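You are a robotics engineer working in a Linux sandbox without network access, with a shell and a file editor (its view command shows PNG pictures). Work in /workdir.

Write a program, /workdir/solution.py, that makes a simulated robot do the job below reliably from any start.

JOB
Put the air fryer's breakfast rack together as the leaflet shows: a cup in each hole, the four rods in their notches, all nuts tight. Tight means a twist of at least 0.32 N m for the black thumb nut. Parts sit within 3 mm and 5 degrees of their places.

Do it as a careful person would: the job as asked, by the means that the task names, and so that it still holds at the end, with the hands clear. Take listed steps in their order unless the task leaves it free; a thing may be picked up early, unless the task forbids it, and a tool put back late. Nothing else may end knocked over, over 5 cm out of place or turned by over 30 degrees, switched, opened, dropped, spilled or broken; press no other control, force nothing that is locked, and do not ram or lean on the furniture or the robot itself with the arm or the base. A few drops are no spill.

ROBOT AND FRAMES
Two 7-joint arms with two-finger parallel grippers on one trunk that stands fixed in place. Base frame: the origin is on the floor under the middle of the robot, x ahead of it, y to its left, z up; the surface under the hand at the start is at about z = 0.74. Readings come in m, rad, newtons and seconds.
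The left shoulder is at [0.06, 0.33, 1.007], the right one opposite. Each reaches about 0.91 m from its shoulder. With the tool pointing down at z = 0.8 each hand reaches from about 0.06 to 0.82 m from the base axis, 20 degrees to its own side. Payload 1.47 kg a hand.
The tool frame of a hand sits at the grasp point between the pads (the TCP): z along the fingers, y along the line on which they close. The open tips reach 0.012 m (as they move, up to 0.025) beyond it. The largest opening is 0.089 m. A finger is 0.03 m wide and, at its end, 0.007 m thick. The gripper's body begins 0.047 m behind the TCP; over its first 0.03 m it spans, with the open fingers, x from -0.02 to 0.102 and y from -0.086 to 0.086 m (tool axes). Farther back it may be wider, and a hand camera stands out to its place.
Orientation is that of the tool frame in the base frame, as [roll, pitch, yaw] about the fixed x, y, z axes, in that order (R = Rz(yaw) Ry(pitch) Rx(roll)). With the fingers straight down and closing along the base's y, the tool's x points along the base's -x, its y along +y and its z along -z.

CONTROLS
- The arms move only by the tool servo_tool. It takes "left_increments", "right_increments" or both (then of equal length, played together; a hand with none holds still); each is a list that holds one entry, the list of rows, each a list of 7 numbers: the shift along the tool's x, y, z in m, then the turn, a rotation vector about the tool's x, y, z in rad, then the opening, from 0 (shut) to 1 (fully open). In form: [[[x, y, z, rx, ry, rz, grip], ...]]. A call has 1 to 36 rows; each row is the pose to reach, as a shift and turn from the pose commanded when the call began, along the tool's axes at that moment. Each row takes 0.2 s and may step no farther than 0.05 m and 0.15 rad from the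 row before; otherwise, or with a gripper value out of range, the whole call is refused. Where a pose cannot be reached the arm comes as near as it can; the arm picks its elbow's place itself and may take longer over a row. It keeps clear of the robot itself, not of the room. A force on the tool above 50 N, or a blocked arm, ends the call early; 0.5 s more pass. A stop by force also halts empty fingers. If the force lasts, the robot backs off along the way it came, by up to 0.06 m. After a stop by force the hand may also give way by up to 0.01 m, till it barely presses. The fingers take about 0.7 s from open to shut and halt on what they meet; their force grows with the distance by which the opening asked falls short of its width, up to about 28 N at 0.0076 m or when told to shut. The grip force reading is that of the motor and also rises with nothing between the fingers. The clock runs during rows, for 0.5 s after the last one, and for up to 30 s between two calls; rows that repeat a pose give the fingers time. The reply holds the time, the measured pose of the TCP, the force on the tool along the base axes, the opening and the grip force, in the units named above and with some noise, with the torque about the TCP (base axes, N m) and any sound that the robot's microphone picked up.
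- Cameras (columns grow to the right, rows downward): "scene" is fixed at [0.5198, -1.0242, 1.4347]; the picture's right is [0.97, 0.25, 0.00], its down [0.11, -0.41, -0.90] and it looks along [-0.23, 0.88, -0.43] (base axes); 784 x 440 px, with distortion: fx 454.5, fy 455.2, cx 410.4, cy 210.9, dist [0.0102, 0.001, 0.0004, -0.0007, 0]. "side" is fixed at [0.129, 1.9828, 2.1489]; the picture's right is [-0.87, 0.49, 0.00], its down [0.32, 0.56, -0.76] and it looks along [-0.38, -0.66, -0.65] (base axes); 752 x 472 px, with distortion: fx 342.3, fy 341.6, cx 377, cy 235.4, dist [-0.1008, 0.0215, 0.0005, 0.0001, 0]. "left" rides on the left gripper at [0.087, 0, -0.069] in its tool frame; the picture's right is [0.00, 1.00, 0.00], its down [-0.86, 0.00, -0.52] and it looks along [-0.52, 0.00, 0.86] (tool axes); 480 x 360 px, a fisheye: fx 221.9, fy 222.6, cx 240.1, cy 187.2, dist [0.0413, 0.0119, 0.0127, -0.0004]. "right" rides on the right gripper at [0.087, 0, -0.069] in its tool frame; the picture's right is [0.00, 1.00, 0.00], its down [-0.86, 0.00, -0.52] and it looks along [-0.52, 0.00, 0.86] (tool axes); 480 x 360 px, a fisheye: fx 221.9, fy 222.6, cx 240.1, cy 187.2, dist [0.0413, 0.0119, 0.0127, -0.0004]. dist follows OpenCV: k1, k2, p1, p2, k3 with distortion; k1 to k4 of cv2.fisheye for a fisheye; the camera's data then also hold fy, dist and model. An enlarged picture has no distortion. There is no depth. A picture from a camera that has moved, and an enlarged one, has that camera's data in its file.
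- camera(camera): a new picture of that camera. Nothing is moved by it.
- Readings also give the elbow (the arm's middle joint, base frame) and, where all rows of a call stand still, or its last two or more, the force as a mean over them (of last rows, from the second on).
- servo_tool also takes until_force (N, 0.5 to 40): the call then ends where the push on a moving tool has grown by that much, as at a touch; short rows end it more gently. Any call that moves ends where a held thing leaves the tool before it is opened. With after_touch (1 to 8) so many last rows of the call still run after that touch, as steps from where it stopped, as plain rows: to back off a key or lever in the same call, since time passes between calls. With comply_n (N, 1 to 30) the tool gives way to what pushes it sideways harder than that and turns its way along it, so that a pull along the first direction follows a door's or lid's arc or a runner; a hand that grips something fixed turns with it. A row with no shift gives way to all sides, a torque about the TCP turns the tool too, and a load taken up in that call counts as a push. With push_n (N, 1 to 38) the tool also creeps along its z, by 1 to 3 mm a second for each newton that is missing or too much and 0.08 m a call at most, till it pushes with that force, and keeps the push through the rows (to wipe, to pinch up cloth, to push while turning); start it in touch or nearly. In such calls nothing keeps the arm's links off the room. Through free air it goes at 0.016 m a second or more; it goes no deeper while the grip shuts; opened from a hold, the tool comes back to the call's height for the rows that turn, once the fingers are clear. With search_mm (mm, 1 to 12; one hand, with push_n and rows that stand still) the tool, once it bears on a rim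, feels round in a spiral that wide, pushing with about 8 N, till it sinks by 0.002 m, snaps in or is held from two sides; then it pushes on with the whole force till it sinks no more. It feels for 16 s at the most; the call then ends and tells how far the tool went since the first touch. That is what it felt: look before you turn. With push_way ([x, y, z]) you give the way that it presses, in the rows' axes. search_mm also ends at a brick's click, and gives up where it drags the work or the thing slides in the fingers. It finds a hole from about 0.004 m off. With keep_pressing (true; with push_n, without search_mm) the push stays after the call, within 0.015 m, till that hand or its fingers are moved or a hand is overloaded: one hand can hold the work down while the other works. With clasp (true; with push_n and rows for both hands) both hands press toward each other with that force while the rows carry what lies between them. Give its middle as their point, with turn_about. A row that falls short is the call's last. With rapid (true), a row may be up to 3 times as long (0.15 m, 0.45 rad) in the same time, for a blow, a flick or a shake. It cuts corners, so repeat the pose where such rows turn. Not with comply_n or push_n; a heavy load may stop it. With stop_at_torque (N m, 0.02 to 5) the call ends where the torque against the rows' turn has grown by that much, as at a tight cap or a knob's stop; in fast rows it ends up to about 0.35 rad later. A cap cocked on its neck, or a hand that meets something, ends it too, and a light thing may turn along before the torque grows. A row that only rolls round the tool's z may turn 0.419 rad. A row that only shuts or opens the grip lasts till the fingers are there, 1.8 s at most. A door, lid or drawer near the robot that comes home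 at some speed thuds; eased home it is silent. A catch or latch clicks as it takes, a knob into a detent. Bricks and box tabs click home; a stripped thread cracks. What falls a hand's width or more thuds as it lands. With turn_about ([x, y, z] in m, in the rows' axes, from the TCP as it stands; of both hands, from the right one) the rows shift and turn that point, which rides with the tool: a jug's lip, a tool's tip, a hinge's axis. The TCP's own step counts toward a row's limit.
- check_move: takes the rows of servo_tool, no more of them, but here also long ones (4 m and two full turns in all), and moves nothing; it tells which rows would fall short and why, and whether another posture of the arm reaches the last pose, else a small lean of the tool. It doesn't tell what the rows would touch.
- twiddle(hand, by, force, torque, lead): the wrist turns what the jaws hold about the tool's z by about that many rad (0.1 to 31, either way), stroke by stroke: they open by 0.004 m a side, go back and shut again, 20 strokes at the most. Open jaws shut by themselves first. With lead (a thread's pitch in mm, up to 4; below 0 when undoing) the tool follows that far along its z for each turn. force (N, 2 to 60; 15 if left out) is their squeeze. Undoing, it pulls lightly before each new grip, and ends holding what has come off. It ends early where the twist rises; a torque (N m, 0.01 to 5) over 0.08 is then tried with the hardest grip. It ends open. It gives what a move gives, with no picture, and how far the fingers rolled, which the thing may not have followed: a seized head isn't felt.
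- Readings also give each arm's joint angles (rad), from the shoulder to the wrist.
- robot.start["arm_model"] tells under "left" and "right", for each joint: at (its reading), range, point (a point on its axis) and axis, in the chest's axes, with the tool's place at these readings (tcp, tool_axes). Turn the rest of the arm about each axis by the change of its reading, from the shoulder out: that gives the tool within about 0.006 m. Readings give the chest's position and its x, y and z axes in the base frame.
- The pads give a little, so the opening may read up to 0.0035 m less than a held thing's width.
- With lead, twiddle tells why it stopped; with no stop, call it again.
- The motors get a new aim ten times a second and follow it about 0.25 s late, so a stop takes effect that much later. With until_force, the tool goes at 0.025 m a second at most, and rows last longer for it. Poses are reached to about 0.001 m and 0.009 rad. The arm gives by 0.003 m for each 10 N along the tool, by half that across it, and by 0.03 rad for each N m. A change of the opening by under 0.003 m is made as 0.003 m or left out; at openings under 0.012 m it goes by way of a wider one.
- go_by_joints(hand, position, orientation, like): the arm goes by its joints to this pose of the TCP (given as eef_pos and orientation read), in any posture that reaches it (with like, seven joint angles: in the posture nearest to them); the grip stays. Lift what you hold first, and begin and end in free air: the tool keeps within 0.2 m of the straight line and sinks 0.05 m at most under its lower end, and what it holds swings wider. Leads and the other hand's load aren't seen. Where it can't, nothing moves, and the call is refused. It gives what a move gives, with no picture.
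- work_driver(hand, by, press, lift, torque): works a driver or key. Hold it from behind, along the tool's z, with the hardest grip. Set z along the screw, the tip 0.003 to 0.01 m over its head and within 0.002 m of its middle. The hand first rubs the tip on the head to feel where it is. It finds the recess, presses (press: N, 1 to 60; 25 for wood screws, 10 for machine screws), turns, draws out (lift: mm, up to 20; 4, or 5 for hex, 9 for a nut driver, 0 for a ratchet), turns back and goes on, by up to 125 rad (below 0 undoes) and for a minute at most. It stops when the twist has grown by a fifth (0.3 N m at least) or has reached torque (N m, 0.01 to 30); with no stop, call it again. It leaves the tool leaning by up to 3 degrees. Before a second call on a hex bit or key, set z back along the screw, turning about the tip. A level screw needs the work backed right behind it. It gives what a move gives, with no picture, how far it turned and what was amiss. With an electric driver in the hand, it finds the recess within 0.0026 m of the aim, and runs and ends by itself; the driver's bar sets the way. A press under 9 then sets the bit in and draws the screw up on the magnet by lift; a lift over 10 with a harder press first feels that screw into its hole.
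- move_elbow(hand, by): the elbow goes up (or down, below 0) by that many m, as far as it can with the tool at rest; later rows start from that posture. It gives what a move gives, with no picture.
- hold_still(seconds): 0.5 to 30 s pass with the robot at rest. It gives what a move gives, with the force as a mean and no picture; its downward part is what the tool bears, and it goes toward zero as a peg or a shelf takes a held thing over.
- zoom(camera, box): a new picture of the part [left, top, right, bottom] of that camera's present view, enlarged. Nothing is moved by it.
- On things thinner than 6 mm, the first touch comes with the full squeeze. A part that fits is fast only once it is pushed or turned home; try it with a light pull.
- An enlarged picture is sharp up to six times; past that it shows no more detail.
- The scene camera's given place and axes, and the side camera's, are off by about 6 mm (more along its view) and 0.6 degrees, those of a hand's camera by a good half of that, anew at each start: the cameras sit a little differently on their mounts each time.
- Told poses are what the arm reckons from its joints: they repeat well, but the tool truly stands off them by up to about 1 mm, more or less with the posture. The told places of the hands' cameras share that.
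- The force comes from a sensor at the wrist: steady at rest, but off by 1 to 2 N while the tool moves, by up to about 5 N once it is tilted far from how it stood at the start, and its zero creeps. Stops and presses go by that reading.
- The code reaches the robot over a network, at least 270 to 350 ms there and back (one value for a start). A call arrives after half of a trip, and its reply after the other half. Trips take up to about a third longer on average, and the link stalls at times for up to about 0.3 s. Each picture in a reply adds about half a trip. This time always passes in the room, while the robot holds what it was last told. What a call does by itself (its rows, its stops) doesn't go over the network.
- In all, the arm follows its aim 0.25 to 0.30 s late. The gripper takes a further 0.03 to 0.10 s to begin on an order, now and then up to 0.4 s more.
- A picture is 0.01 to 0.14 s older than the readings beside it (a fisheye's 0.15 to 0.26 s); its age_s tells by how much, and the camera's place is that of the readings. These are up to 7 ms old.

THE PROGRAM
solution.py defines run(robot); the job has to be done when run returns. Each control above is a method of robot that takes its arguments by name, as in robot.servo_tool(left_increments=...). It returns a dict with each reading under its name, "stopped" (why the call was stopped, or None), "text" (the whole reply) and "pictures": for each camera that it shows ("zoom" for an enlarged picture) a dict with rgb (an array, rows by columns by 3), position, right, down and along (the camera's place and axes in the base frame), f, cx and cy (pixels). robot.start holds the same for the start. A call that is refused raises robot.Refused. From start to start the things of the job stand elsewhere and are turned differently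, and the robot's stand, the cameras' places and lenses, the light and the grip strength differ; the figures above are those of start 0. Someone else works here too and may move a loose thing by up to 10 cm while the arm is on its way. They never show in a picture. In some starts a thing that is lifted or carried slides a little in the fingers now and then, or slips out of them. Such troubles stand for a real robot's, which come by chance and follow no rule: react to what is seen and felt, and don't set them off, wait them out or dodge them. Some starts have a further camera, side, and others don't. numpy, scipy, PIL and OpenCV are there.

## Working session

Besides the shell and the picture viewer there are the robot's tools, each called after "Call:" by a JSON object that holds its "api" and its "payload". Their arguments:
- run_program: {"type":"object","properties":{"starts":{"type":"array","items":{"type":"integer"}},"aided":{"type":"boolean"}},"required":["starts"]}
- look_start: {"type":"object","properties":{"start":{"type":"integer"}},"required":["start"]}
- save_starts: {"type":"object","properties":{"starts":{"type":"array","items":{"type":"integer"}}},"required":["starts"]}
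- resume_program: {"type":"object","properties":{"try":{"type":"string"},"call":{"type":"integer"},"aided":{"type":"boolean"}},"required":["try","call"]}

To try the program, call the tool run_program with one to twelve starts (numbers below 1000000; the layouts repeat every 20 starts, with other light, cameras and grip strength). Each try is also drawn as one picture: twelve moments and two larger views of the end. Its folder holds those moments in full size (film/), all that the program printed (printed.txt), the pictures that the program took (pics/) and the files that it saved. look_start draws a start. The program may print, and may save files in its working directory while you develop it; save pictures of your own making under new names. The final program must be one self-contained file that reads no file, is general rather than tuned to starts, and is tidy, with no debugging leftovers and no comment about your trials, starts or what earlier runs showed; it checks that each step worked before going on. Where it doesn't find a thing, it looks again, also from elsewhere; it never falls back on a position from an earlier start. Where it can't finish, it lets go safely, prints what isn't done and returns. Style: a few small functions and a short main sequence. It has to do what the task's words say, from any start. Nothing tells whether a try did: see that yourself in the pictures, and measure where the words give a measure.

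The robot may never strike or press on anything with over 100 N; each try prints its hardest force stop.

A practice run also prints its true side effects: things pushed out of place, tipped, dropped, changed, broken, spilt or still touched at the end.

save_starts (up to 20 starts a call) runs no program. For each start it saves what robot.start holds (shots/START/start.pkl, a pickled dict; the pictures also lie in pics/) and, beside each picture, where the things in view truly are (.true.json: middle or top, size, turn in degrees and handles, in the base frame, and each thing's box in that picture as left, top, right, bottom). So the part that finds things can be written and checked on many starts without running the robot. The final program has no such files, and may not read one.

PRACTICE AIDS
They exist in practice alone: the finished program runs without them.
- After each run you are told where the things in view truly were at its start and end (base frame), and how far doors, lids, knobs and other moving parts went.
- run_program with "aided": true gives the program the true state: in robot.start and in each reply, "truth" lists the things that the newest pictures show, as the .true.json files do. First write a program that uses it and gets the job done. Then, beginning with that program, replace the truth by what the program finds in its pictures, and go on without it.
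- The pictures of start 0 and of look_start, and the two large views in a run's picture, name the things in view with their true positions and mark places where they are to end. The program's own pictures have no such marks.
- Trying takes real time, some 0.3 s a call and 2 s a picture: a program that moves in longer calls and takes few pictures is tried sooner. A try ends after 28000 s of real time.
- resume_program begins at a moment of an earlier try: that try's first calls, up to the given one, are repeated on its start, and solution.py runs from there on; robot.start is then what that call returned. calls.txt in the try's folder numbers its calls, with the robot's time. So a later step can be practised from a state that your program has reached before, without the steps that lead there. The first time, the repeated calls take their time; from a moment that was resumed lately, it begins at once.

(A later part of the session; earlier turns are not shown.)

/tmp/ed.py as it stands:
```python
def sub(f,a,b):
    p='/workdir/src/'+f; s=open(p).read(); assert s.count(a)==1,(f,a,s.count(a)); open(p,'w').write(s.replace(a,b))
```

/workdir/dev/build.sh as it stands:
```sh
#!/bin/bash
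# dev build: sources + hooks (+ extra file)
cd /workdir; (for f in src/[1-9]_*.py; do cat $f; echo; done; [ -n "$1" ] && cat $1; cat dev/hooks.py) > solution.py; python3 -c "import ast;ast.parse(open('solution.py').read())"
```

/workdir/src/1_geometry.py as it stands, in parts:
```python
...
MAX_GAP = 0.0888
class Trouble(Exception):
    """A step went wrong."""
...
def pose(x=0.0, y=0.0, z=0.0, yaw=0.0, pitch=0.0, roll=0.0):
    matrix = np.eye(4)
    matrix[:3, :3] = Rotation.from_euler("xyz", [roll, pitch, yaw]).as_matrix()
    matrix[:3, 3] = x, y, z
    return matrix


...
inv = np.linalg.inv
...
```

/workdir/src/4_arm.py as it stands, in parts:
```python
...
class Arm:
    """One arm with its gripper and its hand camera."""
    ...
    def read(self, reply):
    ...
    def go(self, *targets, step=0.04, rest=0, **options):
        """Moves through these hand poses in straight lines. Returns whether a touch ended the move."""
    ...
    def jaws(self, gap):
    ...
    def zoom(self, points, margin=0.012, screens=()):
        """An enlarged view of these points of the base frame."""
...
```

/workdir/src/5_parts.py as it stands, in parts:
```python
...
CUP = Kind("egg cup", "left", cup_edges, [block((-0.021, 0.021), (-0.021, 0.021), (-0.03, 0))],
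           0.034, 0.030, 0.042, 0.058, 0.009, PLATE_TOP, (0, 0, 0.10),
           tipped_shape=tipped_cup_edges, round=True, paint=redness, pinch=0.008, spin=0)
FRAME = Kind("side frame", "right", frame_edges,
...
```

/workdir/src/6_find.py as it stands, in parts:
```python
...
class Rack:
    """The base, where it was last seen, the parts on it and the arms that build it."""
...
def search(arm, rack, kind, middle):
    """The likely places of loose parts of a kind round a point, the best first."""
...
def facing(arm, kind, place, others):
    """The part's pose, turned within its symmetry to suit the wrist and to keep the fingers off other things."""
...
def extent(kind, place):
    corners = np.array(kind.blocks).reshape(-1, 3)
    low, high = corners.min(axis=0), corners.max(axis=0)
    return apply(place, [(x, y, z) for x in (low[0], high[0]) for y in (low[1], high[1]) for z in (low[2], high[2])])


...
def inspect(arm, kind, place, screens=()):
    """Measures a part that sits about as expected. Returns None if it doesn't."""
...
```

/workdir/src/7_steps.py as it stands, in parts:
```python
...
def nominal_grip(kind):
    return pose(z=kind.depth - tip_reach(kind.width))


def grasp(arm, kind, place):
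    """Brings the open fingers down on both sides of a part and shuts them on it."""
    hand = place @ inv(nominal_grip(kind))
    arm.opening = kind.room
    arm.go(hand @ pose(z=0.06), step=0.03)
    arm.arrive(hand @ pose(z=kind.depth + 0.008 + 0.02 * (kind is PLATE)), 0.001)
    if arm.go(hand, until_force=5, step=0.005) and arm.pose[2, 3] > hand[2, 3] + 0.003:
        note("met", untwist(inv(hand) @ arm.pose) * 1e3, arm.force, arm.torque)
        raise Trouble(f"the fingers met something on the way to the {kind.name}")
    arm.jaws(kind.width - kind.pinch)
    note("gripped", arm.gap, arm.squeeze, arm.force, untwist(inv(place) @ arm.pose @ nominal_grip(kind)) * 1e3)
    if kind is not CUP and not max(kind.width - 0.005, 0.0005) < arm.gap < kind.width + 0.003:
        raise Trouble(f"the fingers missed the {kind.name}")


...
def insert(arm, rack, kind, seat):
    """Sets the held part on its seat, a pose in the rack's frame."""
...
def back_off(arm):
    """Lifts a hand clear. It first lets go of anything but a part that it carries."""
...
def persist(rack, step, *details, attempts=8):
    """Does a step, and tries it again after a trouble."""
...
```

Call:
{"api": "run_program", "payload": {"starts": [32,55]}}

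```text
start 32: the program ran to its end; ended at 662 s after 422 calls; force stops 0; side effects: none; picture: runs/046_start32/film.png
truly, at the start (base frame, m): rack base middle [0.404, 0.012, 0.79], turned 150.0 degrees; cup plate middle [0.494, 0.318, 0.766], turned -89.0 degrees; egg cup middle [0.384, 0.39, 0.759], turned -89.0 degrees; egg cup middle [0.369, 0.316, 0.759], turned -89.0 degrees; egg cup middle [0.37, 0.24, 0.759], turned -89.0 degrees; egg cup middle [0.293, 0.391, 0.759], turned -89.0 degrees; egg cup middle [0.295, 0.315, 0.759], turned -89.0 degrees; egg cup middle [0.296, 0.239, 0.759], turned -89.0 degrees; side frame middle [0.563, -0.21, 0.775], turned -90.0 degrees; keeper bar middle [0.481, -0.21, 0.756], turned -90.0 degrees; side frame middle [0.523, -0.21, 0.775], turned -90.0 degrees; keeper bar middle [0.443, -0.21, 0.756], turned -90.0 degrees; sausage rod middle [0.402, -0.255, 0.758], turned 0.0 degrees; sausage rod middle [0.364, -0.255, 0.758], turned 0.0 degrees; sausage rod middle [0.326, -0.255, 0.758], turned 0.0 degrees; sausage rod middle [0.288, -0.255, 0.758], turned 0.0 degrees
truly, at the end (base frame, m): rack base middle [0.404, 0.012, 0.79], turned 150.0 degrees; cup plate middle [0.494, 0.318, 0.766], turned -89.0 degrees; egg cup middle [0.389, 0.384, 0.759], turned -98.0 degrees; egg cup middle [0.37, 0.311, 0.759], turned -86.0 degrees; egg cup middle [0.372, 0.237, 0.759], turned -89.0 degrees; egg cup middle [0.295, 0.386, 0.759], turned -94.0 degrees; egg cup middle [0.296, 0.312, 0.759], turned -85.0 degrees; egg cup middle [0.297, 0.236, 0.759], turned -94.0 degrees; side frame middle [0.563, -0.21, 0.775], turned -90.0 degrees; keeper bar middle [0.481, -0.21, 0.756], turned -90.0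 degrees; side frame middle [0.523, -0.21, 0.775], turned -90.0 degrees; keeper bar middle [0.443, -0.21, 0.756], turned -90.0 degrees; sausage rod middle [0.402, -0.255, 0.758], turned 0.0 degrees; sausage rod middle [0.364, -0.255, 0.758], turned 0.0 degrees; sausage rod middle [0.326, -0.255, 0.758], turned 0.0 degrees; sausage rod middle [0.288, -0.255, 0.758], turned 0.0 degrees
step 36.3/11! 37.2/14! | 36.0/6 36.0/6 | 31.5/19 35.7/6 | 36.3/13! 36.0/6 | 33.9/7 33.9/8 | 35.7/6 36.0/6 | 36.0/6 36.0/6 | 36.0/5 36.0/6 
ramp1 35.7/4 35.7/5 | 35.7/12! 36.3/13! | 36.3/6 36.3/6 | 36.0/5 36.0/5 | 35.7/5 35.7/5 | 35.7/8 36.0/6 | 34.5/0 35.7/10! | 35.7/5 35.7/5 
ramp2 34.5/10 35.7/4! | 36.0/6 36.0/6 | 36.0/7 36.0/6 | 37.2/15! 36.9/14! | 35.7/5 35.7/5 | 36.0/6 36.0/7 | 36.9/10 31.2/18 | 36.9/8! 35.1/6 
deep 35.1/7 36.0/12! | 33.9/21! 36.0/4 | 35.7/8 36.0/6 | 35.1/6 36.9/11! | 35.7/9! 35.7/8! | 36.0/7! 35.7/6 | 34.5/10 36.0/10! | 35.1/5 35.1/5 
deepramp 35.1/7 34.5/15 | 36.0/5 36.0/5 | 34.8/5 36.0/6 | 37.2/12 35.7/5 | 35.1/3 35.7/4 | 35.7/8 37.2/8! | 36.0/4! 35.1/5 | 38.1/0 35.1/4 
real 353

start 55: the program ran to its end; ended at 217 s after 188 calls; force stops 0; side effects: none; picture: runs/046_start55/film.png
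truly, at the start (base frame, m): rack base middle [0.476, 0.041, 0.79], turned 72.0 degrees; cup plate middle [0.55, 0.315, 0.766], turned -90.0 degrees; egg cup middle [0.425, 0.391, 0.759], turned -90.0 degrees; egg cup middle [0.425, 0.315, 0.759], turned -90.0 degrees; egg cup middle [0.425, 0.239, 0.759], turned -90.0 degrees; egg cup middle [0.351, 0.391, 0.759], turned -90.0 degrees; egg cup middle [0.351, 0.315, 0.759], turned -90.0 degrees; egg cup middle [0.351, 0.239, 0.759], turned -90.0 degrees; side frame middle [0.613, -0.21, 0.775], turned -90.0 degrees; keeper bar middle [0.531, -0.21, 0.756], turned -90.0 degrees; side frame middle [0.573, -0.21, 0.775], turned -90.0 degrees; keeper bar middle [0.493, -0.21, 0.756], turned -90.0 degrees; sausage rod middle [0.453, -0.255, 0.758], turned 0.0 degrees; sausage rod middle [0.415, -0.255, 0.758], turned 0.0 degrees; sausage rod middle [0.377, -0.255, 0.758], turned 0.0 degrees; sausage rod middle [0.339, -0.255, 0.758], turned 0.0 degrees
truly, at the end (base frame, m): rack base middle [0.476, 0.041, 0.79], turned 72.0 degrees; cup plate middle [0.55, 0.307, 0.766], turned -89.0 degrees; egg cup middle [0.424, 0.382, 0.759], turned -89.0 degrees; egg cup middle [0.425, 0.306, 0.759], turned -89.0 degrees; egg cup middle [0.447, 0.249, 0.759], turned -95.0 degrees; egg cup middle [0.35, 0.381, 0.759], turned -89.0 degrees; egg cup middle [0.351, 0.305, 0.759], turned -89.0 degrees; egg cup middle [0.351, 0.229, 0.759], turned -89.0 degrees; side frame middle [0.613, -0.21, 0.775], turned -90.0 degrees; keeper bar middle [0.531, -0.21, 0.756], turned -90.0 degrees; side frame middle [0.573, -0.21, 0.775], turned -90.0 degrees; keeper bar middle [0.493, -0.21, 0.756], turned -90.0 degrees; sausage rod middle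 [0.453, -0.255, 0.758], turned 0.0 degrees; sausage rod middle [0.415, -0.255, 0.758], turned 0.0 degrees; sausage rod middle [0.377, -0.255, 0.758], turned 0.0 degrees; sausage rod middle [0.339, -0.255, 0.758], turned 0.0 degrees
step 34.8/1 34.8/2 | unseen| unseen| unseen| unseen| unseen| unseen| unseen
ramp1 unseen| unseen| unseen| unseen| unseen| unseen| unseen| unseen
ramp2 unseen| unseen| unseen| unseen| unseen| unseen| unseen| unseen
deep unseen| unseen| unseen| unseen| unseen| unseen| unseen| unseen
deepramp unseen| unseen| unseen| unseen| unseen| unseen| unseen| unseen
real 121
```

```bash
cd /workdir && cat > dev/x_pinch.py <<'EOF'
def run(robot):
    rack = Rack((Arm(robot, "left"), Arm(robot, "right")))
    arm=rack.arms[0]
    persist(rack, get_bearings, arm, rack, attempts=3)
    out={}
    V=[('shallow',.004,34,58,0),('mid',.009,29,58,0),('hard',.009,0,58,0),('wall',.009,0,20,.0165)]
    places=None
    for k in range(32):
        name,depth,gap,room,off=V[k%4]
        CUP.depth=depth
        r=''
        try:
            if places is None: places=sorted(search(arm,rack,CUP,arm.tray[:2,3])[:6],key=lambda p:round(p[0,3]*14)*10+p[1,3])
            i=(k//4)%len(places)
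            place=facing(arm,CUP,places[i],places)
            seen=inspect(arm,CUP,place)
            if seen is None: out.setdefault(name,[]).append('unseen'); places=None; continue
            places[i]=seen
            hand = seen @ pose(0,off) @ inv(nominal_grip(CUP))
            arm.opening = room/1e3
            arm.go(hand @ pose(z=0.06), hand @ pose(z=.02), step=0.03,rest=2)
            if arm.go(hand, step=0.005, until_force=5): raise Trouble('met')
            arm.opening=gap/1e3
            for n in range(3):
                rep=arm.read(robot.servo_tool(left_increments=[[[0,0,0,0,0,0,gap/1e3/MAX_GAP]]*4]))
                r+='%.1f/%.0f%s '%(arm.gap*1e3,arm.squeeze,'!' if rep['stopped'] else '')
                if rep['stopped']: arm.aim=arm.pose.copy()
            if k<4:
                v=arm.zoom(extent(CUP,seen),.012); cv2.imwrite('grip_%s.png'%name,v.picture['rgb'][...,::-1])
            arm.jaws(room/1e3); arm.go(arm.aim @ pose(z=0.04), step=0.015)
        except Trouble as e:
            r+='TROUBLE '+str(e)[:20]; places=None
            with suppress(Trouble): back_off(arm)
        out.setdefault(name,[]).append(r)
    for p,v in out.items(): print(p,'| '.join(v))
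EOF
dev/build.sh dev/x_pinch.py
```

```text
(no output)
```

Call:
{"api": "run_program", "payload": {"starts": [32,55]}}

```text
start 32: the program ran to its end; ended at 564 s after 339 calls; force stops 0; side effects: fr cup5 is still touched; picture: runs/047_start32/film.png
truly, at the start (base frame, m): rack base middle [0.404, 0.012, 0.79], turned 150.0 degrees; cup plate middle [0.494, 0.318, 0.766], turned -89.0 degrees; egg cup middle [0.384, 0.39, 0.759], turned -89.0 degrees; egg cup middle [0.369, 0.316, 0.759], turned -89.0 degrees; egg cup middle [0.37, 0.24, 0.759], turned -89.0 degrees; egg cup middle [0.293, 0.391, 0.759], turned -89.0 degrees; egg cup middle [0.295, 0.315, 0.759], turned -89.0 degrees; egg cup middle [0.296, 0.239, 0.759], turned -89.0 degrees; side frame middle [0.563, -0.21, 0.775], turned -90.0 degrees; keeper bar middle [0.481, -0.21, 0.756], turned -90.0 degrees; side frame middle [0.523, -0.21, 0.775], turned -90.0 degrees; keeper bar middle [0.443, -0.21, 0.756], turned -90.0 degrees; sausage rod middle [0.402, -0.255, 0.758], turned 0.0 degrees; sausage rod middle [0.364, -0.255, 0.758], turned 0.0 degrees; sausage rod middle [0.326, -0.255, 0.758], turned 0.0 degrees; sausage rod middle [0.288, -0.255, 0.758], turned 0.0 degrees
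truly, at the end (base frame, m): rack base middle [0.404, 0.012, 0.79], turned 150.0 degrees; cup plate middle [0.495, 0.317, 0.766], turned -89.0 degrees; egg cup middle [0.387, 0.386, 0.759], turned -87.0 degrees; egg cup middle [0.369, 0.312, 0.759], turned -87.0 degrees; egg cup middle [0.371, 0.233, 0.759], turned -87.0 degrees; egg cup middle [0.306, 0.386, 0.759], turned -68.0 degrees; egg cup middle [0.295, 0.31, 0.759], turned -84.0 degrees; egg cup middle [0.382, 0.266, 0.92], turned -87.0 degrees; side frame middle [0.563, -0.21, 0.775], turned -90.0 degrees; keeper bar middle [0.481, -0.21, 0.756], turned -90.0 degrees; side frame middle [0.523, -0.21, 0.775], turned -90.0 degrees; keeper bar middle [0.443, -0.21, 0.756], turned -90.0 degrees; sausage rod middle [0.402, -0.255, 0.758], turned 0.0 degrees; sausage rod middle [0.364, -0.255, 0.758], turned 0.0 degrees; sausage rod middle [0.326, -0.255, 0.758], turned 0.0 degrees; sausage rod middle [0.288, -0.255, 0.758], turned 0.0 degrees
shallow 33.9/0 33.9/0 33.9/0 | TROUBLE met| TROUBLE met| TROUBLE met| TROUBLE met| TROUBLE met| TROUBLE met| TROUBLE met
mid unseen| TROUBLE met| TROUBLE met| TROUBLE met| TROUBLE met| TROUBLE met| TROUBLE met| TROUBLE met
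hard TROUBLE met| TROUBLE met| TROUBLE met| TROUBLE met| TROUBLE met| TROUBLE met| TROUBLE met| TROUBLE met
wall TROUBLE met| TROUBLE met| TROUBLE met| TROUBLE met| TROUBLE met| TROUBLE met| TROUBLE met| TROUBLE met
real 414

start 55: the program ran to its end; ended at 558 s after 338 calls; force stops 0; side effects: fr cup5 is still touched; picture: runs/047_start55/film.png
truly, at the start (base frame, m): rack base middle [0.476, 0.041, 0.79], turned 72.0 degrees; cup plate middle [0.55, 0.315, 0.766], turned -90.0 degrees; egg cup middle [0.425, 0.391, 0.759], turned -90.0 degrees; egg cup middle [0.425, 0.315, 0.759], turned -90.0 degrees; egg cup middle [0.425, 0.239, 0.759], turned -90.0 degrees; egg cup middle [0.351, 0.391, 0.759], turned -90.0 degrees; egg cup middle [0.351, 0.315, 0.759], turned -90.0 degrees; egg cup middle [0.351, 0.239, 0.759], turned -90.0 degrees; side frame middle [0.613, -0.21, 0.775], turned -90.0 degrees; keeper bar middle [0.531, -0.21, 0.756], turned -90.0 degrees; side frame middle [0.573, -0.21, 0.775], turned -90.0 degrees; keeper bar middle [0.493, -0.21, 0.756], turned -90.0 degrees; sausage rod middle [0.453, -0.255, 0.758], turned 0.0 degrees; sausage rod middle [0.415, -0.255, 0.758], turned 0.0 degrees; sausage rod middle [0.377, -0.255, 0.758], turned 0.0 degrees; sausage rod middle [0.339, -0.255, 0.758], turned 0.0 degrees
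truly, at the end (base frame, m): rack base middle [0.476, 0.041, 0.79], turned 72.0 degrees; cup plate middle [0.551, 0.316, 0.766], turned -90.0 degrees; egg cup middle [0.422, 0.386, 0.759], turned -89.0 degrees; egg cup middle [0.427, 0.32, 0.759], turned -92.0 degrees; egg cup middle [0.437, 0.309, 0.79], turned -87.0 degrees; egg cup middle [0.351, 0.39, 0.759], turned -94.0 degrees; egg cup middle [0.344, 0.329, 0.759], turned -98.0 degrees; egg cup middle [0.421, 0.386, 0.927], turned -55.0 degrees; side frame middle [0.613, -0.21, 0.775], turned -90.0 degrees; keeper bar middle [0.531, -0.21, 0.756], turned -90.0 degrees; side frame middle [0.573, -0.21, 0.775], turned -90.0 degrees; keeper bar middle [0.493, -0.21, 0.756], turned -90.0 degrees; sausage rod middle [0.453, -0.255, 0.758], turned 0.0 degrees; sausage rod middle [0.415, -0.255, 0.758], turned 0.0 degrees; sausage rod middle [0.377, -0.255, 0.758], turned 0.0 degrees; sausage rod middle [0.339, -0.255, 0.758], turned 0.0 degrees
shallow 35.7/5 35.7/5 35.7/5 | TROUBLE met| TROUBLE met| TROUBLE met| TROUBLE met| TROUBLE met| unseen| TROUBLE met
mid 31.9/11 31.9/11 31.9/10 | TROUBLE met| TROUBLE met| TROUBLE met| 38.9/28 38.9/27 38.9/27 | TROUBLE met| unseen| TROUBLE met
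hard 28.7/28 28.4/28 28.4/28 | TROUBLE met| 38.9/28 38.9/28 38.9/28 | TROUBLE met| TROUBLE met| TROUBLE met| unseen| TROUBLE met
wall 9.9/28 9.6/28 11.3/28 | TROUBLE met| TROUBLE met| TROUBLE met| TROUBLE met| TROUBLE met| unseen| TROUBLE met
real 388
```

```bash
cd /workdir && python3 - <<'EOF'
import cv2,glob,numpy as np
ims=[cv2.resize(cv2.imread(f),(400,400)) for f in ['runs/047_start32/grip_shallow.png']+['runs/047_start55/grip_%s.png'%n for n in('shallow','mid','hard','wall')]]
p=sorted(glob.glob('runs/047_start32/pics/*left*.png')); print(p[-3:]); ims.append(cv2.resize(cv2.imread(p[-1]),(400,400)))
W=np.vstack([np.hstack(ims[:3]),np.hstack(ims[3:])]); cv2.imwrite('/tmp/a.png',(255*(W/255.)**.7).astype('uint8'))
EOF
grep -v candidates runs/047_start32/log.txt | sed -n '6,16p' | cut -c1-160
```

```text
['runs/047_start32/pics/358_left.png', 'runs/047_start32/pics/368_left.png', 'runs/047_start32/pics/379_left.png']
[38 58s f26] egg cup seen at [290.15 239.46 775.85] -21.2 0.15
[45 69s f35] egg cup seen at [295.09 314.25 773.65] -3.7 0.95
[55 86s f44] egg cup seen at [295.16 313.7  773.66] -3.7 0.97
[65 104s f53] egg cup seen at [294.28 394.15 773.42] 15.5 0.96
[75 122s f62] egg cup seen at [293.88 392.84 773.87] 15.2 0.98
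[85 140s f71] egg cup seen at [293.97 391.16 773.33] 14.9 0.97
[95 158s f80] egg cup seen at [307.16 394.34 773.88] 14.7 0.98
[105 175s f89] egg cup seen at [371.15 239.2  773.81] -16.2 0.96
[115 192s f98] egg cup seen at [371.36 238.97 773.69] -16.3 0.98
[125 208s f107] egg cup seen at [370.53 238.02 773.45] -16.5 0.94
[135 224s f116] egg cup seen at [370.74 237.36 773.76] -16.6 0.97
```

View /tmp/a.png

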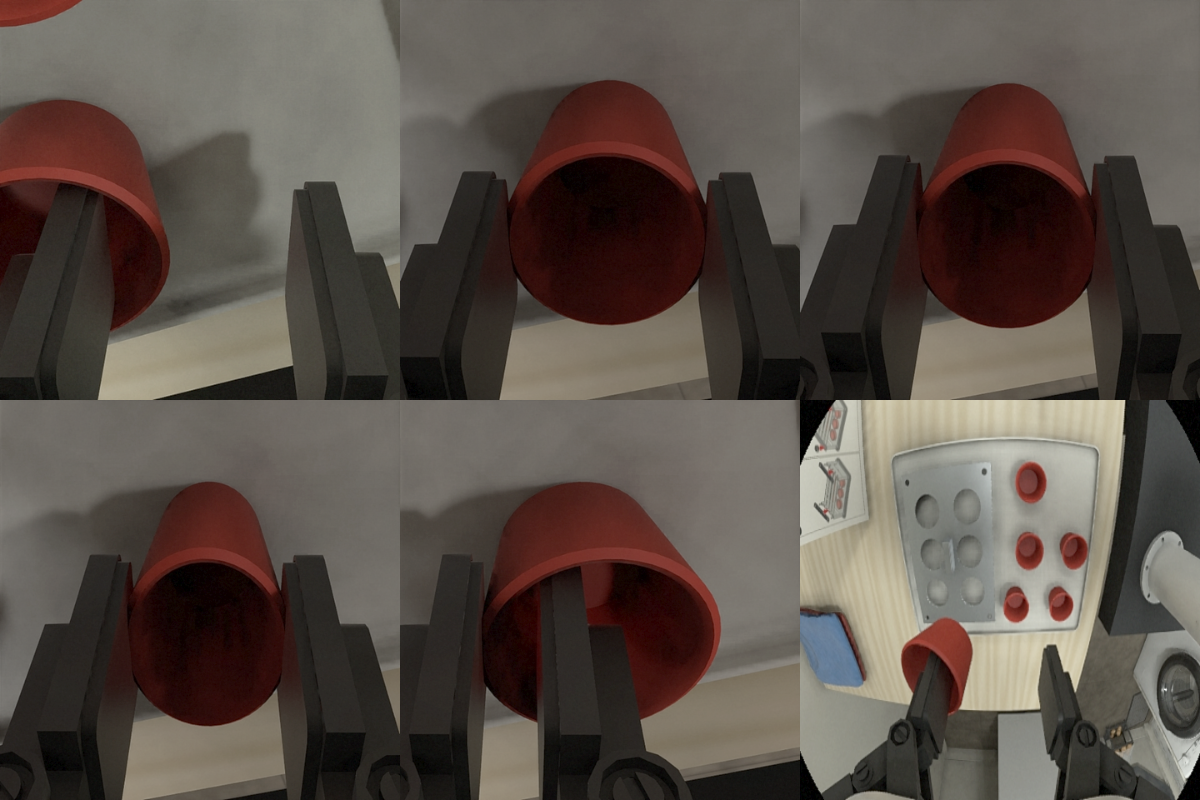

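```bash
cd /workdir && sed -i -e "s/V=\[('shallow'.*/V=[('hard',.009,0,58,0),('harddeep',.013,0,58,0),('to24',.011,24,58,0)]/" -e 's/range(32)/range(30)/' -e 's/V\[k%4\]/V[k%3]/' -e 's/(k\/\/4)/(k\/\/3)/' -e 's/if k<4:/if k<3:/' dev/x_pinch.py && sed -i "s/r+='TROUBLE '+str(e)\[:20\]; places=None/r+='TROUBLE '+str(e)[:20]; places=None; bad=out.setdefault('bad',[]); bad.append('x')/; s/        r=''/        r=''\n        if len(out.get('bad',[]))>2: break/" dev/x_pinch.py && dev/build.sh dev/x_pinch.py && grep -n "V=\|bad" dev/x_pinch.py
```

```text
6:    V=[('hard',.009,0,58,0),('harddeep',.013,0,58,0),('to24',.011,24,58,0)]
12:        if len(out.get('bad',[]))>2: break
33:            r+='TROUBLE '+str(e)[:20]; places=None; bad=out.setdefault('bad',[]); bad.append('x')
```

Call:
{"api": "run_program", "payload": {"starts": [32,55]}}

```text
start 32: the program ran to its end; ended at 544 s after 355 calls; force stops 0; side effects: none; picture: runs/048_start32/film.png
truly, at the start (base frame, m): rack base middle [0.404, 0.012, 0.79], turned 150.0 degrees; cup plate middle [0.494, 0.318, 0.766], turned -89.0 degrees; egg cup middle [0.384, 0.39, 0.759], turned -89.0 degrees; egg cup middle [0.369, 0.316, 0.759], turned -89.0 degrees; egg cup middle [0.37, 0.24, 0.759], turned -89.0 degrees; egg cup middle [0.293, 0.391, 0.759], turned -89.0 degrees; egg cup middle [0.295, 0.315, 0.759], turned -89.0 degrees; egg cup middle [0.296, 0.239, 0.759], turned -89.0 degrees; side frame middle [0.563, -0.21, 0.775], turned -90.0 degrees; keeper bar middle [0.481, -0.21, 0.756], turned -90.0 degrees; side frame middle [0.523, -0.21, 0.775], turned -90.0 degrees; keeper bar middle [0.443, -0.21, 0.756], turned -90.0 degrees; sausage rod middle [0.402, -0.255, 0.758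], turned 0.0 degrees; sausage rod middle [0.364, -0.255, 0.758], turned 0.0 degrees; sausage rod middle [0.326, -0.255, 0.758], turned 0.0 degrees; sausage rod middle [0.288, -0.255, 0.758], turned 0.0 degrees
truly, at the end (base frame, m): rack base middle [0.404, 0.012, 0.79], turned 150.0 degrees; cup plate middle [0.495, 0.317, 0.766], turned -89.0 degrees; egg cup middle [0.387, 0.386, 0.759], turned -92.0 degrees; egg cup middle [0.371, 0.313, 0.759], turned -87.0 degrees; egg cup middle [0.374, 0.235, 0.759], turned -89.0 degrees; egg cup middle [0.296, 0.385, 0.759], turned -94.0 degrees; egg cup middle [0.299, 0.309, 0.759], turned -85.0 degrees; egg cup middle [0.299, 0.234, 0.759], turned -94.0 degrees; side frame middle [0.563, -0.21, 0.775], turned -90.0 degrees; keeper bar middle [0.481, -0.21, 0.756], turned -90.0 degrees; side frame middle [0.523, -0.21, 0.775], turned -90.0 degrees; keeper bar middle [0.443, -0.21, 0.756], turned -90.0 degrees; sausage rod middle [0.402, -0.255, 0.758], turned 0.0 degrees; sausage rod middle [0.364, -0.255, 0.758], turned 0.0 degrees; sausage rod middle [0.326, -0.255, 0.758], turned 0.0 degrees; sausage rod middle [0.288, -0.255, 0.758], turned 0.0 degrees
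hard 29.1/26 29.1/26 29.1/26 | 30.3/26 30.3/26 30.3/26 | 29.1/26 29.1/26 29.1/26 | 28.8/26 28.8/26 28.8/25 | 30.3/26 30.3/26 30.3/26 | 30.0/26 29.7/26 29.7/26 | 28.8/25 28.8/25 28.8/25 | 30.0/26 30.0/26 30.0/26 | 28.8/26 28.8/26 28.8/26 | 28.8/26 28.8/25 28.8/25 
harddeep 29.1/26 29.1/26 29.1/26 | 30.0/26 30.0/26 30.0/26 | 29.1/25 29.1/26 29.1/25 | 28.8/25 28.8/25 28.8/26 | 30.0/25 30.0/26 30.0/26 | 29.7/26 29.7/26 29.7/26 | 28.8/24 28.8/24 28.8/25 | 30.0/26 30.0/26 30.0/26 | 28.8/26 28.8/25 28.8/25 | 29.1/24 29.1/24 29.1/24 
to24 30.0/19 30.0/19 30.0/18 | 30.3/25 30.3/25 30.3/25 | 30.0/19 30.0/19 30.0/18 | 30.0/19 30.0/19 30.0/19 | 30.3/24 30.3/25 30.3/24 | 30.0/24 30.0/23 30.0/24 | 30.0/19 30.0/19 30.0/19 | 30.0/24 30.0/25 30.0/24 | 30.0/19 30.0/19 30.0/19 | 30.0/18 30.0/19 30.0/18 
real 381

start 55: the program ran to its end; ended at 548 s after 355 calls; force stops 0; side effects: none; picture: runs/048_start55/film.png
truly, at the start (base frame, m): rack base middle [0.476, 0.041, 0.79], turned 72.0 degrees; cup plate middle [0.55, 0.315, 0.766], turned -90.0 degrees; egg cup middle [0.425, 0.391, 0.759], turned -90.0 degrees; egg cup middle [0.425, 0.315, 0.759], turned -90.0 degrees; egg cup middle [0.425, 0.239, 0.759], turned -90.0 degrees; egg cup middle [0.351, 0.391, 0.759], turned -90.0 degrees; egg cup middle [0.351, 0.315, 0.759], turned -90.0 degrees; egg cup middle [0.351, 0.239, 0.759], turned -90.0 degrees; side frame middle [0.613, -0.21, 0.775], turned -90.0 degrees; keeper bar middle [0.531, -0.21, 0.756], turned -90.0 degrees; side frame middle [0.573, -0.21, 0.775], turned -90.0 degrees; keeper bar middle [0.493, -0.21, 0.756], turned -90.0 degrees; sausage rod middle [0.453, -0.255, 0.758], turned 0.0 degrees; sausage rod middle [0.415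, -0.255, 0.758], turned 0.0 degrees; sausage rod middle [0.377, -0.255, 0.758], turned 0.0 degrees; sausage rod middle [0.339, -0.255, 0.758], turned 0.0 degrees
truly, at the end (base frame, m): rack base middle [0.476, 0.041, 0.79], turned 72.0 degrees; cup plate middle [0.551, 0.316, 0.766], turned -90.0 degrees; egg cup middle [0.426, 0.394, 0.759], turned -94.0 degrees; egg cup middle [0.427, 0.317, 0.759], turned -89.0 degrees; egg cup middle [0.428, 0.24, 0.759], turned -86.0 degrees; egg cup middle [0.353, 0.395, 0.759], turned -95.0 degrees; egg cup middle [0.355, 0.317, 0.759], turned -88.0 degrees; egg cup middle [0.353, 0.24, 0.759], turned -89.0 degrees; side frame middle [0.613, -0.21, 0.775], turned -90.0 degrees; keeper bar middle [0.531, -0.21, 0.756], turned -90.0 degrees; side frame middle [0.573, -0.21, 0.775], turned -90.0 degrees; keeper bar middle [0.493, -0.21, 0.756], turned -90.0 degrees; sausage rod middle [0.453, -0.255, 0.758], turned 0.0 degrees; sausage rod middle [0.415, -0.255, 0.758], turned 0.0 degrees; sausage rod middle [0.377, -0.255, 0.758], turned 0.0 degrees; sausage rod middle [0.339, -0.255, 0.758], turned 0.0 degrees
hard 28.7/26 28.7/26 28.7/26 | 30.4/26 30.4/26 30.4/26 | 29.6/26 29.6/26 29.6/26 | 29.3/26 29.3/25 29.3/25 | 30.4/26 30.4/26 30.4/26 | 29.9/27 29.9/26 29.6/26 | 29.3/24 29.3/25 29.3/24 | 29.9/26 29.9/26 29.9/26 | 29.3/26 29.3/26 29.3/26 | 28.7/24 28.7/25 28.7/25 
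harddeep 29.3/24 29.3/24 28.7/25 | 29.9/28 29.9/28 29.9/27 | 29.3/27 29.3/26 29.3/26 | 28.7/28 28.7/28 28.7/28 | 29.9/26 29.9/26 29.9/27 | 29.6/26 29.6/27 29.6/26 | 28.7/26 28.7/25 28.7/26 | 29.9/26 29.9/26 29.9/26 | 28.7/24 28.7/24 28.7/24 | 28.7/24 28.7/24 28.7/24 
to24 29.9/18 29.9/18 29.9/19 | 30.4/25 30.4/24 30.4/25 | 30.4/19 30.4/19 30.4/19 | 29.9/18 29.9/18 29.9/18 | 30.4/25 30.4/25 30.4/24 | 30.4/19 30.4/19 30.4/19 | 29.9/18 29.9/18 29.9/19 | 30.4/25 30.4/24 30.4/24 | 29.9/18 29.9/18 29.9/19 | 29.9/18 29.9/18 29.9/18 
real 402
```

```bash
cd /workdir && cat > /tmp/e3.py <<'EOF'
import sys; sys.path.insert(0,'/tmp')
from ed import sub
sub('5_parts.py','pinch=0.008, spin=0)','pinch=0.02, spin=0)')
sub('7_steps.py','''    if kind is not CUP and not max(kind.width - 0.005, 0.0005) < arm.gap < kind.width + 0.003:''','''    if not max(kind.width - kind.pinch + 0.004, 0.0005) < arm.gap < kind.width + 0.003:''')
EOF
python3 /tmp/e3.py; dev/build.sh
```

```text
(no output)
```

Call:
{"api": "run_program", "payload": {"starts": [32,55,46,39,41,26]}}

```text
start 32: the program ran to its end; ended at 1602 s after 837 calls; force stops 0; side effects: none; picture: runs/049_start32/film.png
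truly, at the start (base frame, m): rack base middle [0.404, 0.012, 0.79], turned 150.0 degrees; cup plate middle [0.494, 0.318, 0.766], turned -89.0 degrees; egg cup middle [0.384, 0.39, 0.759], turned -89.0 degrees; egg cup middle [0.369, 0.316, 0.759], turned -89.0 degrees; egg cup middle [0.37, 0.24, 0.759], turned -89.0 degrees; egg cup middle [0.293, 0.391, 0.759], turned -89.0 degrees; egg cup middle [0.295, 0.315, 0.759], turned -89.0 degrees; egg cup middle [0.296, 0.239, 0.759], turned -89.0 degrees; side frame middle [0.563, -0.21, 0.775], turned -90.0 degrees; keeper bar middle [0.481, -0.21, 0.756], turned -90.0 degrees; side frame middle [0.523, -0.21, 0.775], turned -90.0 degrees; keeper bar middle [0.443, -0.21, 0.756], turned -90.0 degrees; sausage rod middle [0.402, -0.255, 0.758], turned 0.0 degrees; sausage rod middle [0.364, -0.255, 0.758], turned 0.0 degrees; sausage rod middle [0.326, -0.255, 0.758], turned 0.0 degrees; sausage rod middle [0.288, -0.255, 0.758], turned 0.0 degrees
truly, at the end (base frame, m): rack base middle [0.363, -0.009, 0.79], turned 179.0 degrees; cup plate middle [0.362, -0.01, 0.769], turned -1.0 degrees; egg cup middle [0.415, 0.022, 0.759], turned 79.0 degrees; egg cup middle [0.361, -0.043, 0.759], turned -176.0 degrees; egg cup middle [0.363, 0.022, 0.759], turned -164.0 degrees; egg cup middle [0.416, -0.042, 0.759], turned 74.0 degrees; egg cup middle [0.31, 0.023, 0.759], turned -85.0 degrees; egg cup middle [0.308, -0.041, 0.759], turned -70.0 degrees; side frame middle [0.271, -0.008, 0.792], turned -91.0 degrees; keeper bar middle [0.271, -0.007, 0.827], turned -91.0 degrees; side frame middle [0.455, -0.011, 0.792], turned -91.0 degrees; keeper bar middle [0.455, -0.009, 0.827], turned -91.0 degrees; sausage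 rod middle [0.363, -0.051, 0.814], turned -91.0 degrees; sausage rod middle [0.363, -0.024, 0.814], turned -91.0 degrees; sausage rod middle [0.363, 0.003, 0.814], turned -91.0 degrees; sausage rod middle [0.364, 0.031, 0.814], turned -91.0 degrees
real 1183

start 55: the program ran to its end; ended at 1679 s after 853 calls; force stops 0; side effects: none; picture: runs/049_start55/film.png
truly, at the start (base frame, m): rack base middle [0.476, 0.041, 0.79], turned 72.0 degrees; cup plate middle [0.55, 0.315, 0.766], turned -90.0 degrees; egg cup middle [0.425, 0.391, 0.759], turned -90.0 degrees; egg cup middle [0.425, 0.315, 0.759], turned -90.0 degrees; egg cup middle [0.425, 0.239, 0.759], turned -90.0 degrees; egg cup middle [0.351, 0.391, 0.759], turned -90.0 degrees; egg cup middle [0.351, 0.315, 0.759], turned -90.0 degrees; egg cup middle [0.351, 0.239, 0.759], turned -90.0 degrees; side frame middle [0.613, -0.21, 0.775], turned -90.0 degrees; keeper bar middle [0.531, -0.21, 0.756], turned -90.0 degrees; side frame middle [0.573, -0.21, 0.775], turned -90.0 degrees; keeper bar middle [0.493, -0.21, 0.756], turned -90.0 degrees; sausage rod middle [0.453, -0.255, 0.758], turned 0.0 degrees; sausage rod middle [0.415, -0.255, 0.758], turned 0.0 degrees; sausage rod middle [0.377, -0.255, 0.758], turned 0.0 degrees; sausage rod middle [0.339, -0.255, 0.758], turned 0.0 degrees
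truly, at the end (base frame, m): rack base middle [0.413, -0.009, 0.79], turned 2.0 degrees; cup plate middle [0.412, -0.01, 0.769], turned -178.0 degrees; egg cup middle [0.411, 0.021, 0.759], turned 171.0 degrees; egg cup middle [0.36, -0.045, 0.759], turned -86.0 degrees; egg cup middle [0.413, -0.042, 0.759], turned -162.0 degrees; egg cup middle [0.357, 0.019, 0.759], turned -102.0 degrees; egg cup middle [0.466, -0.041, 0.759], turned 96.0 degrees; egg cup middle [0.464, 0.024, 0.759], turned 104.0 degrees; side frame middle [0.505, -0.005, 0.792], turned -88.0 degrees; keeper bar middle [0.504, -0.006, 0.827], turned -88.0 degrees; side frame middle [0.321, -0.012, 0.792], turned -88.0 degrees; keeper bar middle [0.322, -0.012, 0.827], turned -88.0 degrees; sausage rod middle [0.413, 0.031, 0.814], turned -88.0 degrees; sausage rod middle [0.414, 0.005, 0.814], turned -88.0 degrees; sausage rod middle [0.414, -0.022, 0.814], turned -88.0 degrees; sausage rod middle [0.415, -0.049, 0.814], turned -88.0 degrees
step 6 call 249 Attempt 1: the fingers missed the egg cup
real 1309

start 46: the program ran to its end; ended at 1708 s after 860 calls; force stops 0; side effects: none; picture: runs/049_start46/film.png
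truly, at the start (base frame, m): rack base middle [0.546, 0.166, 0.79], turned -101.0 degrees; cup plate middle [0.55, 0.465, 0.766], turned -90.0 degrees; egg cup middle [0.425, 0.541, 0.759], turned -90.0 degrees; egg cup middle [0.425, 0.465, 0.759], turned -90.0 degrees; egg cup middle [0.425, 0.389, 0.759], turned -90.0 degrees; egg cup middle [0.351, 0.541, 0.759], turned -90.0 degrees; egg cup middle [0.351, 0.465, 0.759], turned -90.0 degrees; egg cup middle [0.351, 0.389, 0.759], turned -90.0 degrees; side frame middle [0.613, -0.06, 0.775], turned -90.0 degrees; keeper bar middle [0.531, -0.06, 0.756], turned -90.0 degrees; side frame middle [0.573, -0.06, 0.775], turned -90.0 degrees; keeper bar middle [0.493, -0.06, 0.756], turned -90.0 degrees; sausage rod middle [0.452, -0.105, 0.758], turned 0.0 degrees; sausage rod middle [0.414, -0.105, 0.758], turned 0.0 degrees; sausage rod middle [0.376, -0.105, 0.758], turned 0.0 degrees; sausage rod middle [0.338, -0.105, 0.758], turned 0.0 degrees
truly, at the end (base frame, m): rack base middle [0.416, 0.14, 0.79], turned 179.0 degrees; cup plate middle [0.415, 0.139, 0.769], turned -1.0 degrees; egg cup middle [0.415, 0.106, 0.759], turned 149.0 degrees; egg cup middle [0.36, 0.106, 0.759], turned -110.0 degrees; egg cup middle [0.467, 0.105, 0.759], turned 78.0 degrees; egg cup middle [0.416, 0.169, 0.759], turned 143.0 degrees; egg cup middle [0.363, 0.172, 0.759], turned -115.0 degrees; egg cup middle [0.47, 0.169, 0.759], turned 71.0 degrees; side frame middle [0.508, 0.138, 0.792], turned -91.0 degrees; keeper bar middle [0.508, 0.138, 0.827], turned -91.0 degrees; side frame middle [0.324, 0.142, 0.792], turned -91.0 degrees; keeper bar middle [0.324, 0.142, 0.827], turned -91.0 degrees; sausage rod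 middle [0.417, 0.181, 0.814], turned -91.0 degrees; sausage rod middle [0.416, 0.154, 0.814], turned 89.0 degrees; sausage rod middle [0.416, 0.127, 0.814], turned -91.0 degrees; sausage rod middle [0.415, 0.1, 0.814], turned -91.0 degrees
real 1327

start 39: the program ran to its end; ended at 1674 s after 842 calls; force stops 0; side effects: none; picture: runs/049_start39/film.png
truly, at the start (base frame, m): rack base middle [0.505, 0.107, 0.79], turned 21.0 degrees; cup plate middle [0.6, 0.365, 0.766], turned -90.0 degrees; egg cup middle [0.475, 0.441, 0.759], turned -90.0 degrees; egg cup middle [0.475, 0.365, 0.759], turned -90.0 degrees; egg cup middle [0.475, 0.289, 0.759], turned -90.0 degrees; egg cup middle [0.401, 0.441, 0.759], turned -90.0 degrees; egg cup middle [0.401, 0.365, 0.759], turned -90.0 degrees; egg cup middle [0.401, 0.289, 0.759], turned -90.0 degrees; side frame middle [0.665, -0.164, 0.775], turned -93.0 degrees; keeper bar middle [0.583, -0.16, 0.756], turned -93.0 degrees; side frame middle [0.625, -0.162, 0.775], turned -93.0 degrees; keeper bar middle [0.545, -0.158, 0.756], turned -93.0 degrees; sausage rod middle [0.502, -0.2, 0.758], turned -3.0 degrees; sausage rod middle [0.464, -0.198, 0.758], turned -3.0 degrees; sausage rod middle [0.426, -0.196, 0.758], turned -3.0 degrees; sausage rod middle [0.388, -0.194, 0.758], turned -3.0 degrees
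truly, at the end (base frame, m): rack base middle [0.475, 0.048, 0.79], turned -4.0 degrees; cup plate middle [0.475, 0.048, 0.769], turned 176.0 degrees; egg cup middle [0.471, 0.015, 0.759], turned 159.0 degrees; egg cup middle [0.477, 0.079, 0.759], turned 170.0 degrees; egg cup middle [0.425, 0.084, 0.759], turned -88.0 degrees; egg cup middle [0.526, 0.012, 0.759], turned 68.0 degrees; egg cup middle [0.53, 0.076, 0.759], turned 79.0 degrees; egg cup middle [0.42, 0.02, 0.759], turned -86.0 degrees; side frame middle [0.383, 0.055, 0.792], turned -94.0 degrees; keeper bar middle [0.384, 0.055, 0.827], turned -95.0 degrees; side frame middle [0.567, 0.041, 0.792], turned -94.0 degrees; keeper bar middle [0.567, 0.042, 0.827], turned -95.0 degrees; sausage rod middle [0.473, 0.008, 0.814], turned -95.0 degrees; sausage rod middle [0.474, 0.034, 0.814], turned -94.0 degrees; sausage rod middle [0.477, 0.061, 0.814], turned -94.0 degrees; sausage rod middle [0.479, 0.088, 0.814], turned -94.0 degrees
real 1318

start 41: the program ran to its end; ended at 1628 s after 838 calls; force stops 0; side effects: none; picture: runs/049_start41/film.png
truly, at the start (base frame, m): rack base middle [0.551, 0.072, 0.79], turned 106.0 degrees; cup plate middle [0.615, 0.369, 0.766], turned -90.0 degrees; egg cup middle [0.49, 0.445, 0.759], turned -90.0 degrees; egg cup middle [0.49, 0.369, 0.759], turned -90.0 degrees; egg cup middle [0.49, 0.293, 0.759], turned -90.0 degrees; egg cup middle [0.416, 0.445, 0.759], turned -90.0 degrees; egg cup middle [0.416, 0.369, 0.759], turned -90.0 degrees; egg cup middle [0.416, 0.293, 0.759], turned -90.0 degrees; side frame middle [0.663, -0.16, 0.775], turned -90.0 degrees; keeper bar middle [0.581, -0.16, 0.756], turned -90.0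 degrees; side frame middle [0.623, -0.16, 0.775], turned -90.0 degrees; keeper bar middle [0.543, -0.16, 0.756], turned -90.0 degrees; sausage rod middle [0.502, -0.205, 0.758], turned 0.0 degrees; sausage rod middle [0.464, -0.205, 0.758], turned 0.0 degrees; sausage rod middle [0.426, -0.205, 0.758], turned 0.0 degrees; sausage rod middle [0.388, -0.205, 0.758], turned 0.0 degrees
truly, at the end (base frame, m): rack base middle [0.463, 0.04, 0.79], turned -180.0 degrees; cup plate middle [0.463, 0.039, 0.769], turned -180.0 degrees; egg cup middle [0.462, 0.071, 0.759], turned 164.0 degrees; egg cup middle [0.515, 0.071, 0.759], turned 84.0 degrees; egg cup middle [0.516, 0.007, 0.759], turned 96.0 degrees; egg cup middle [0.463, 0.006, 0.759], turned 162.0 degrees; egg cup middle [0.409, 0.071, 0.759], turned -98.0 degrees; egg cup middle [0.41, 0.007, 0.759], turned -83.0 degrees; side frame middle [0.371, 0.04, 0.792], turned -90.0 degrees; keeper bar middle [0.372, 0.04, 0.827], turned -90.0 degrees; side frame middle [0.555, 0.04, 0.792], turned -90.0 degrees; keeper bar middle [0.555, 0.041, 0.827], turned -90.0 degrees; sausage rod middle [0.464, 0.0, 0.814], turned -90.0 degrees; sausage rod middle [0.463, 0.027, 0.814], turned -90.0 degrees; sausage rod middle [0.463, 0.053, 0.814], turned -90.0 degrees; sausage rod middle [0.463, 0.08, 0.814], turned -90.0 degrees
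real 1183

start 26: the program ran to its end; ended at 1731 s after 866 calls; force stops 0; side effects: none; picture: runs/049_start26/film.png
truly, at the start (base frame, m): rack base middle [0.546, 0.166, 0.79], turned -101.0 degrees; cup plate middle [0.55, 0.465, 0.766], turned -90.0 degrees; egg cup middle [0.425, 0.541, 0.759], turned -90.0 degrees; egg cup middle [0.425, 0.465, 0.759], turned -90.0 degrees; egg cup middle [0.425, 0.389, 0.759], turned -90.0 degrees; egg cup middle [0.351, 0.541, 0.759], turned -90.0 degrees; egg cup middle [0.351, 0.465, 0.759], turned -90.0 degrees; egg cup middle [0.351, 0.389, 0.759], turned -90.0 degrees; side frame middle [0.613, -0.06, 0.775], turned -90.0 degrees; keeper bar middle [0.531, -0.06, 0.756], turned -90.0 degrees; side frame middle [0.573, -0.06, 0.775], turned -90.0 degrees; keeper bar middle [0.493, -0.06, 0.756], turned -90.0 degrees; sausage rod middle [0.452, -0.105, 0.758], turned 0.0 degrees; sausage rod middle [0.414, -0.105, 0.758], turned 0.0 degrees; sausage rod middle [0.376, -0.105, 0.758], turned 0.0 degrees; sausage rod middle [0.338, -0.105, 0.758], turned 0.0 degrees
truly, at the end (base frame, m): rack base middle [0.414, 0.14, 0.79], turned 179.0 degrees; cup plate middle [0.413, 0.139, 0.769], turned -1.0 degrees; egg cup middle [0.412, 0.106, 0.759], turned 149.0 degrees; egg cup middle [0.359, 0.108, 0.759], turned -103.0 degrees; egg cup middle [0.466, 0.106, 0.759], turned 78.0 degrees; egg cup middle [0.414, 0.169, 0.759], turned 142.0 degrees; egg cup middle [0.36, 0.173, 0.759], turned -115.0 degrees; egg cup middle [0.467, 0.17, 0.759], turned 75.0 degrees; side frame middle [0.506, 0.138, 0.792], turned -92.0 degrees; keeper bar middle [0.506, 0.138, 0.827], turned -92.0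 degrees; side frame middle [0.322, 0.143, 0.792], turned -92.0 degrees; keeper bar middle [0.323, 0.142, 0.827], turned -92.0 degrees; sausage rod middle [0.416, 0.181, 0.814], turned -92.0 degrees; sausage rod middle [0.414, 0.154, 0.814], turned -92.0 degrees; sausage rod middle [0.414, 0.127, 0.814], turned -92.0 degrees; sausage rod middle [0.413, 0.1, 0.814], turned -91.0 degrees
step 2 call 128 Attempt 1: the fingers met something on the way to the egg cup
step 8 call 337 Attempt 1: the side frame didn't go home
real 1375
```

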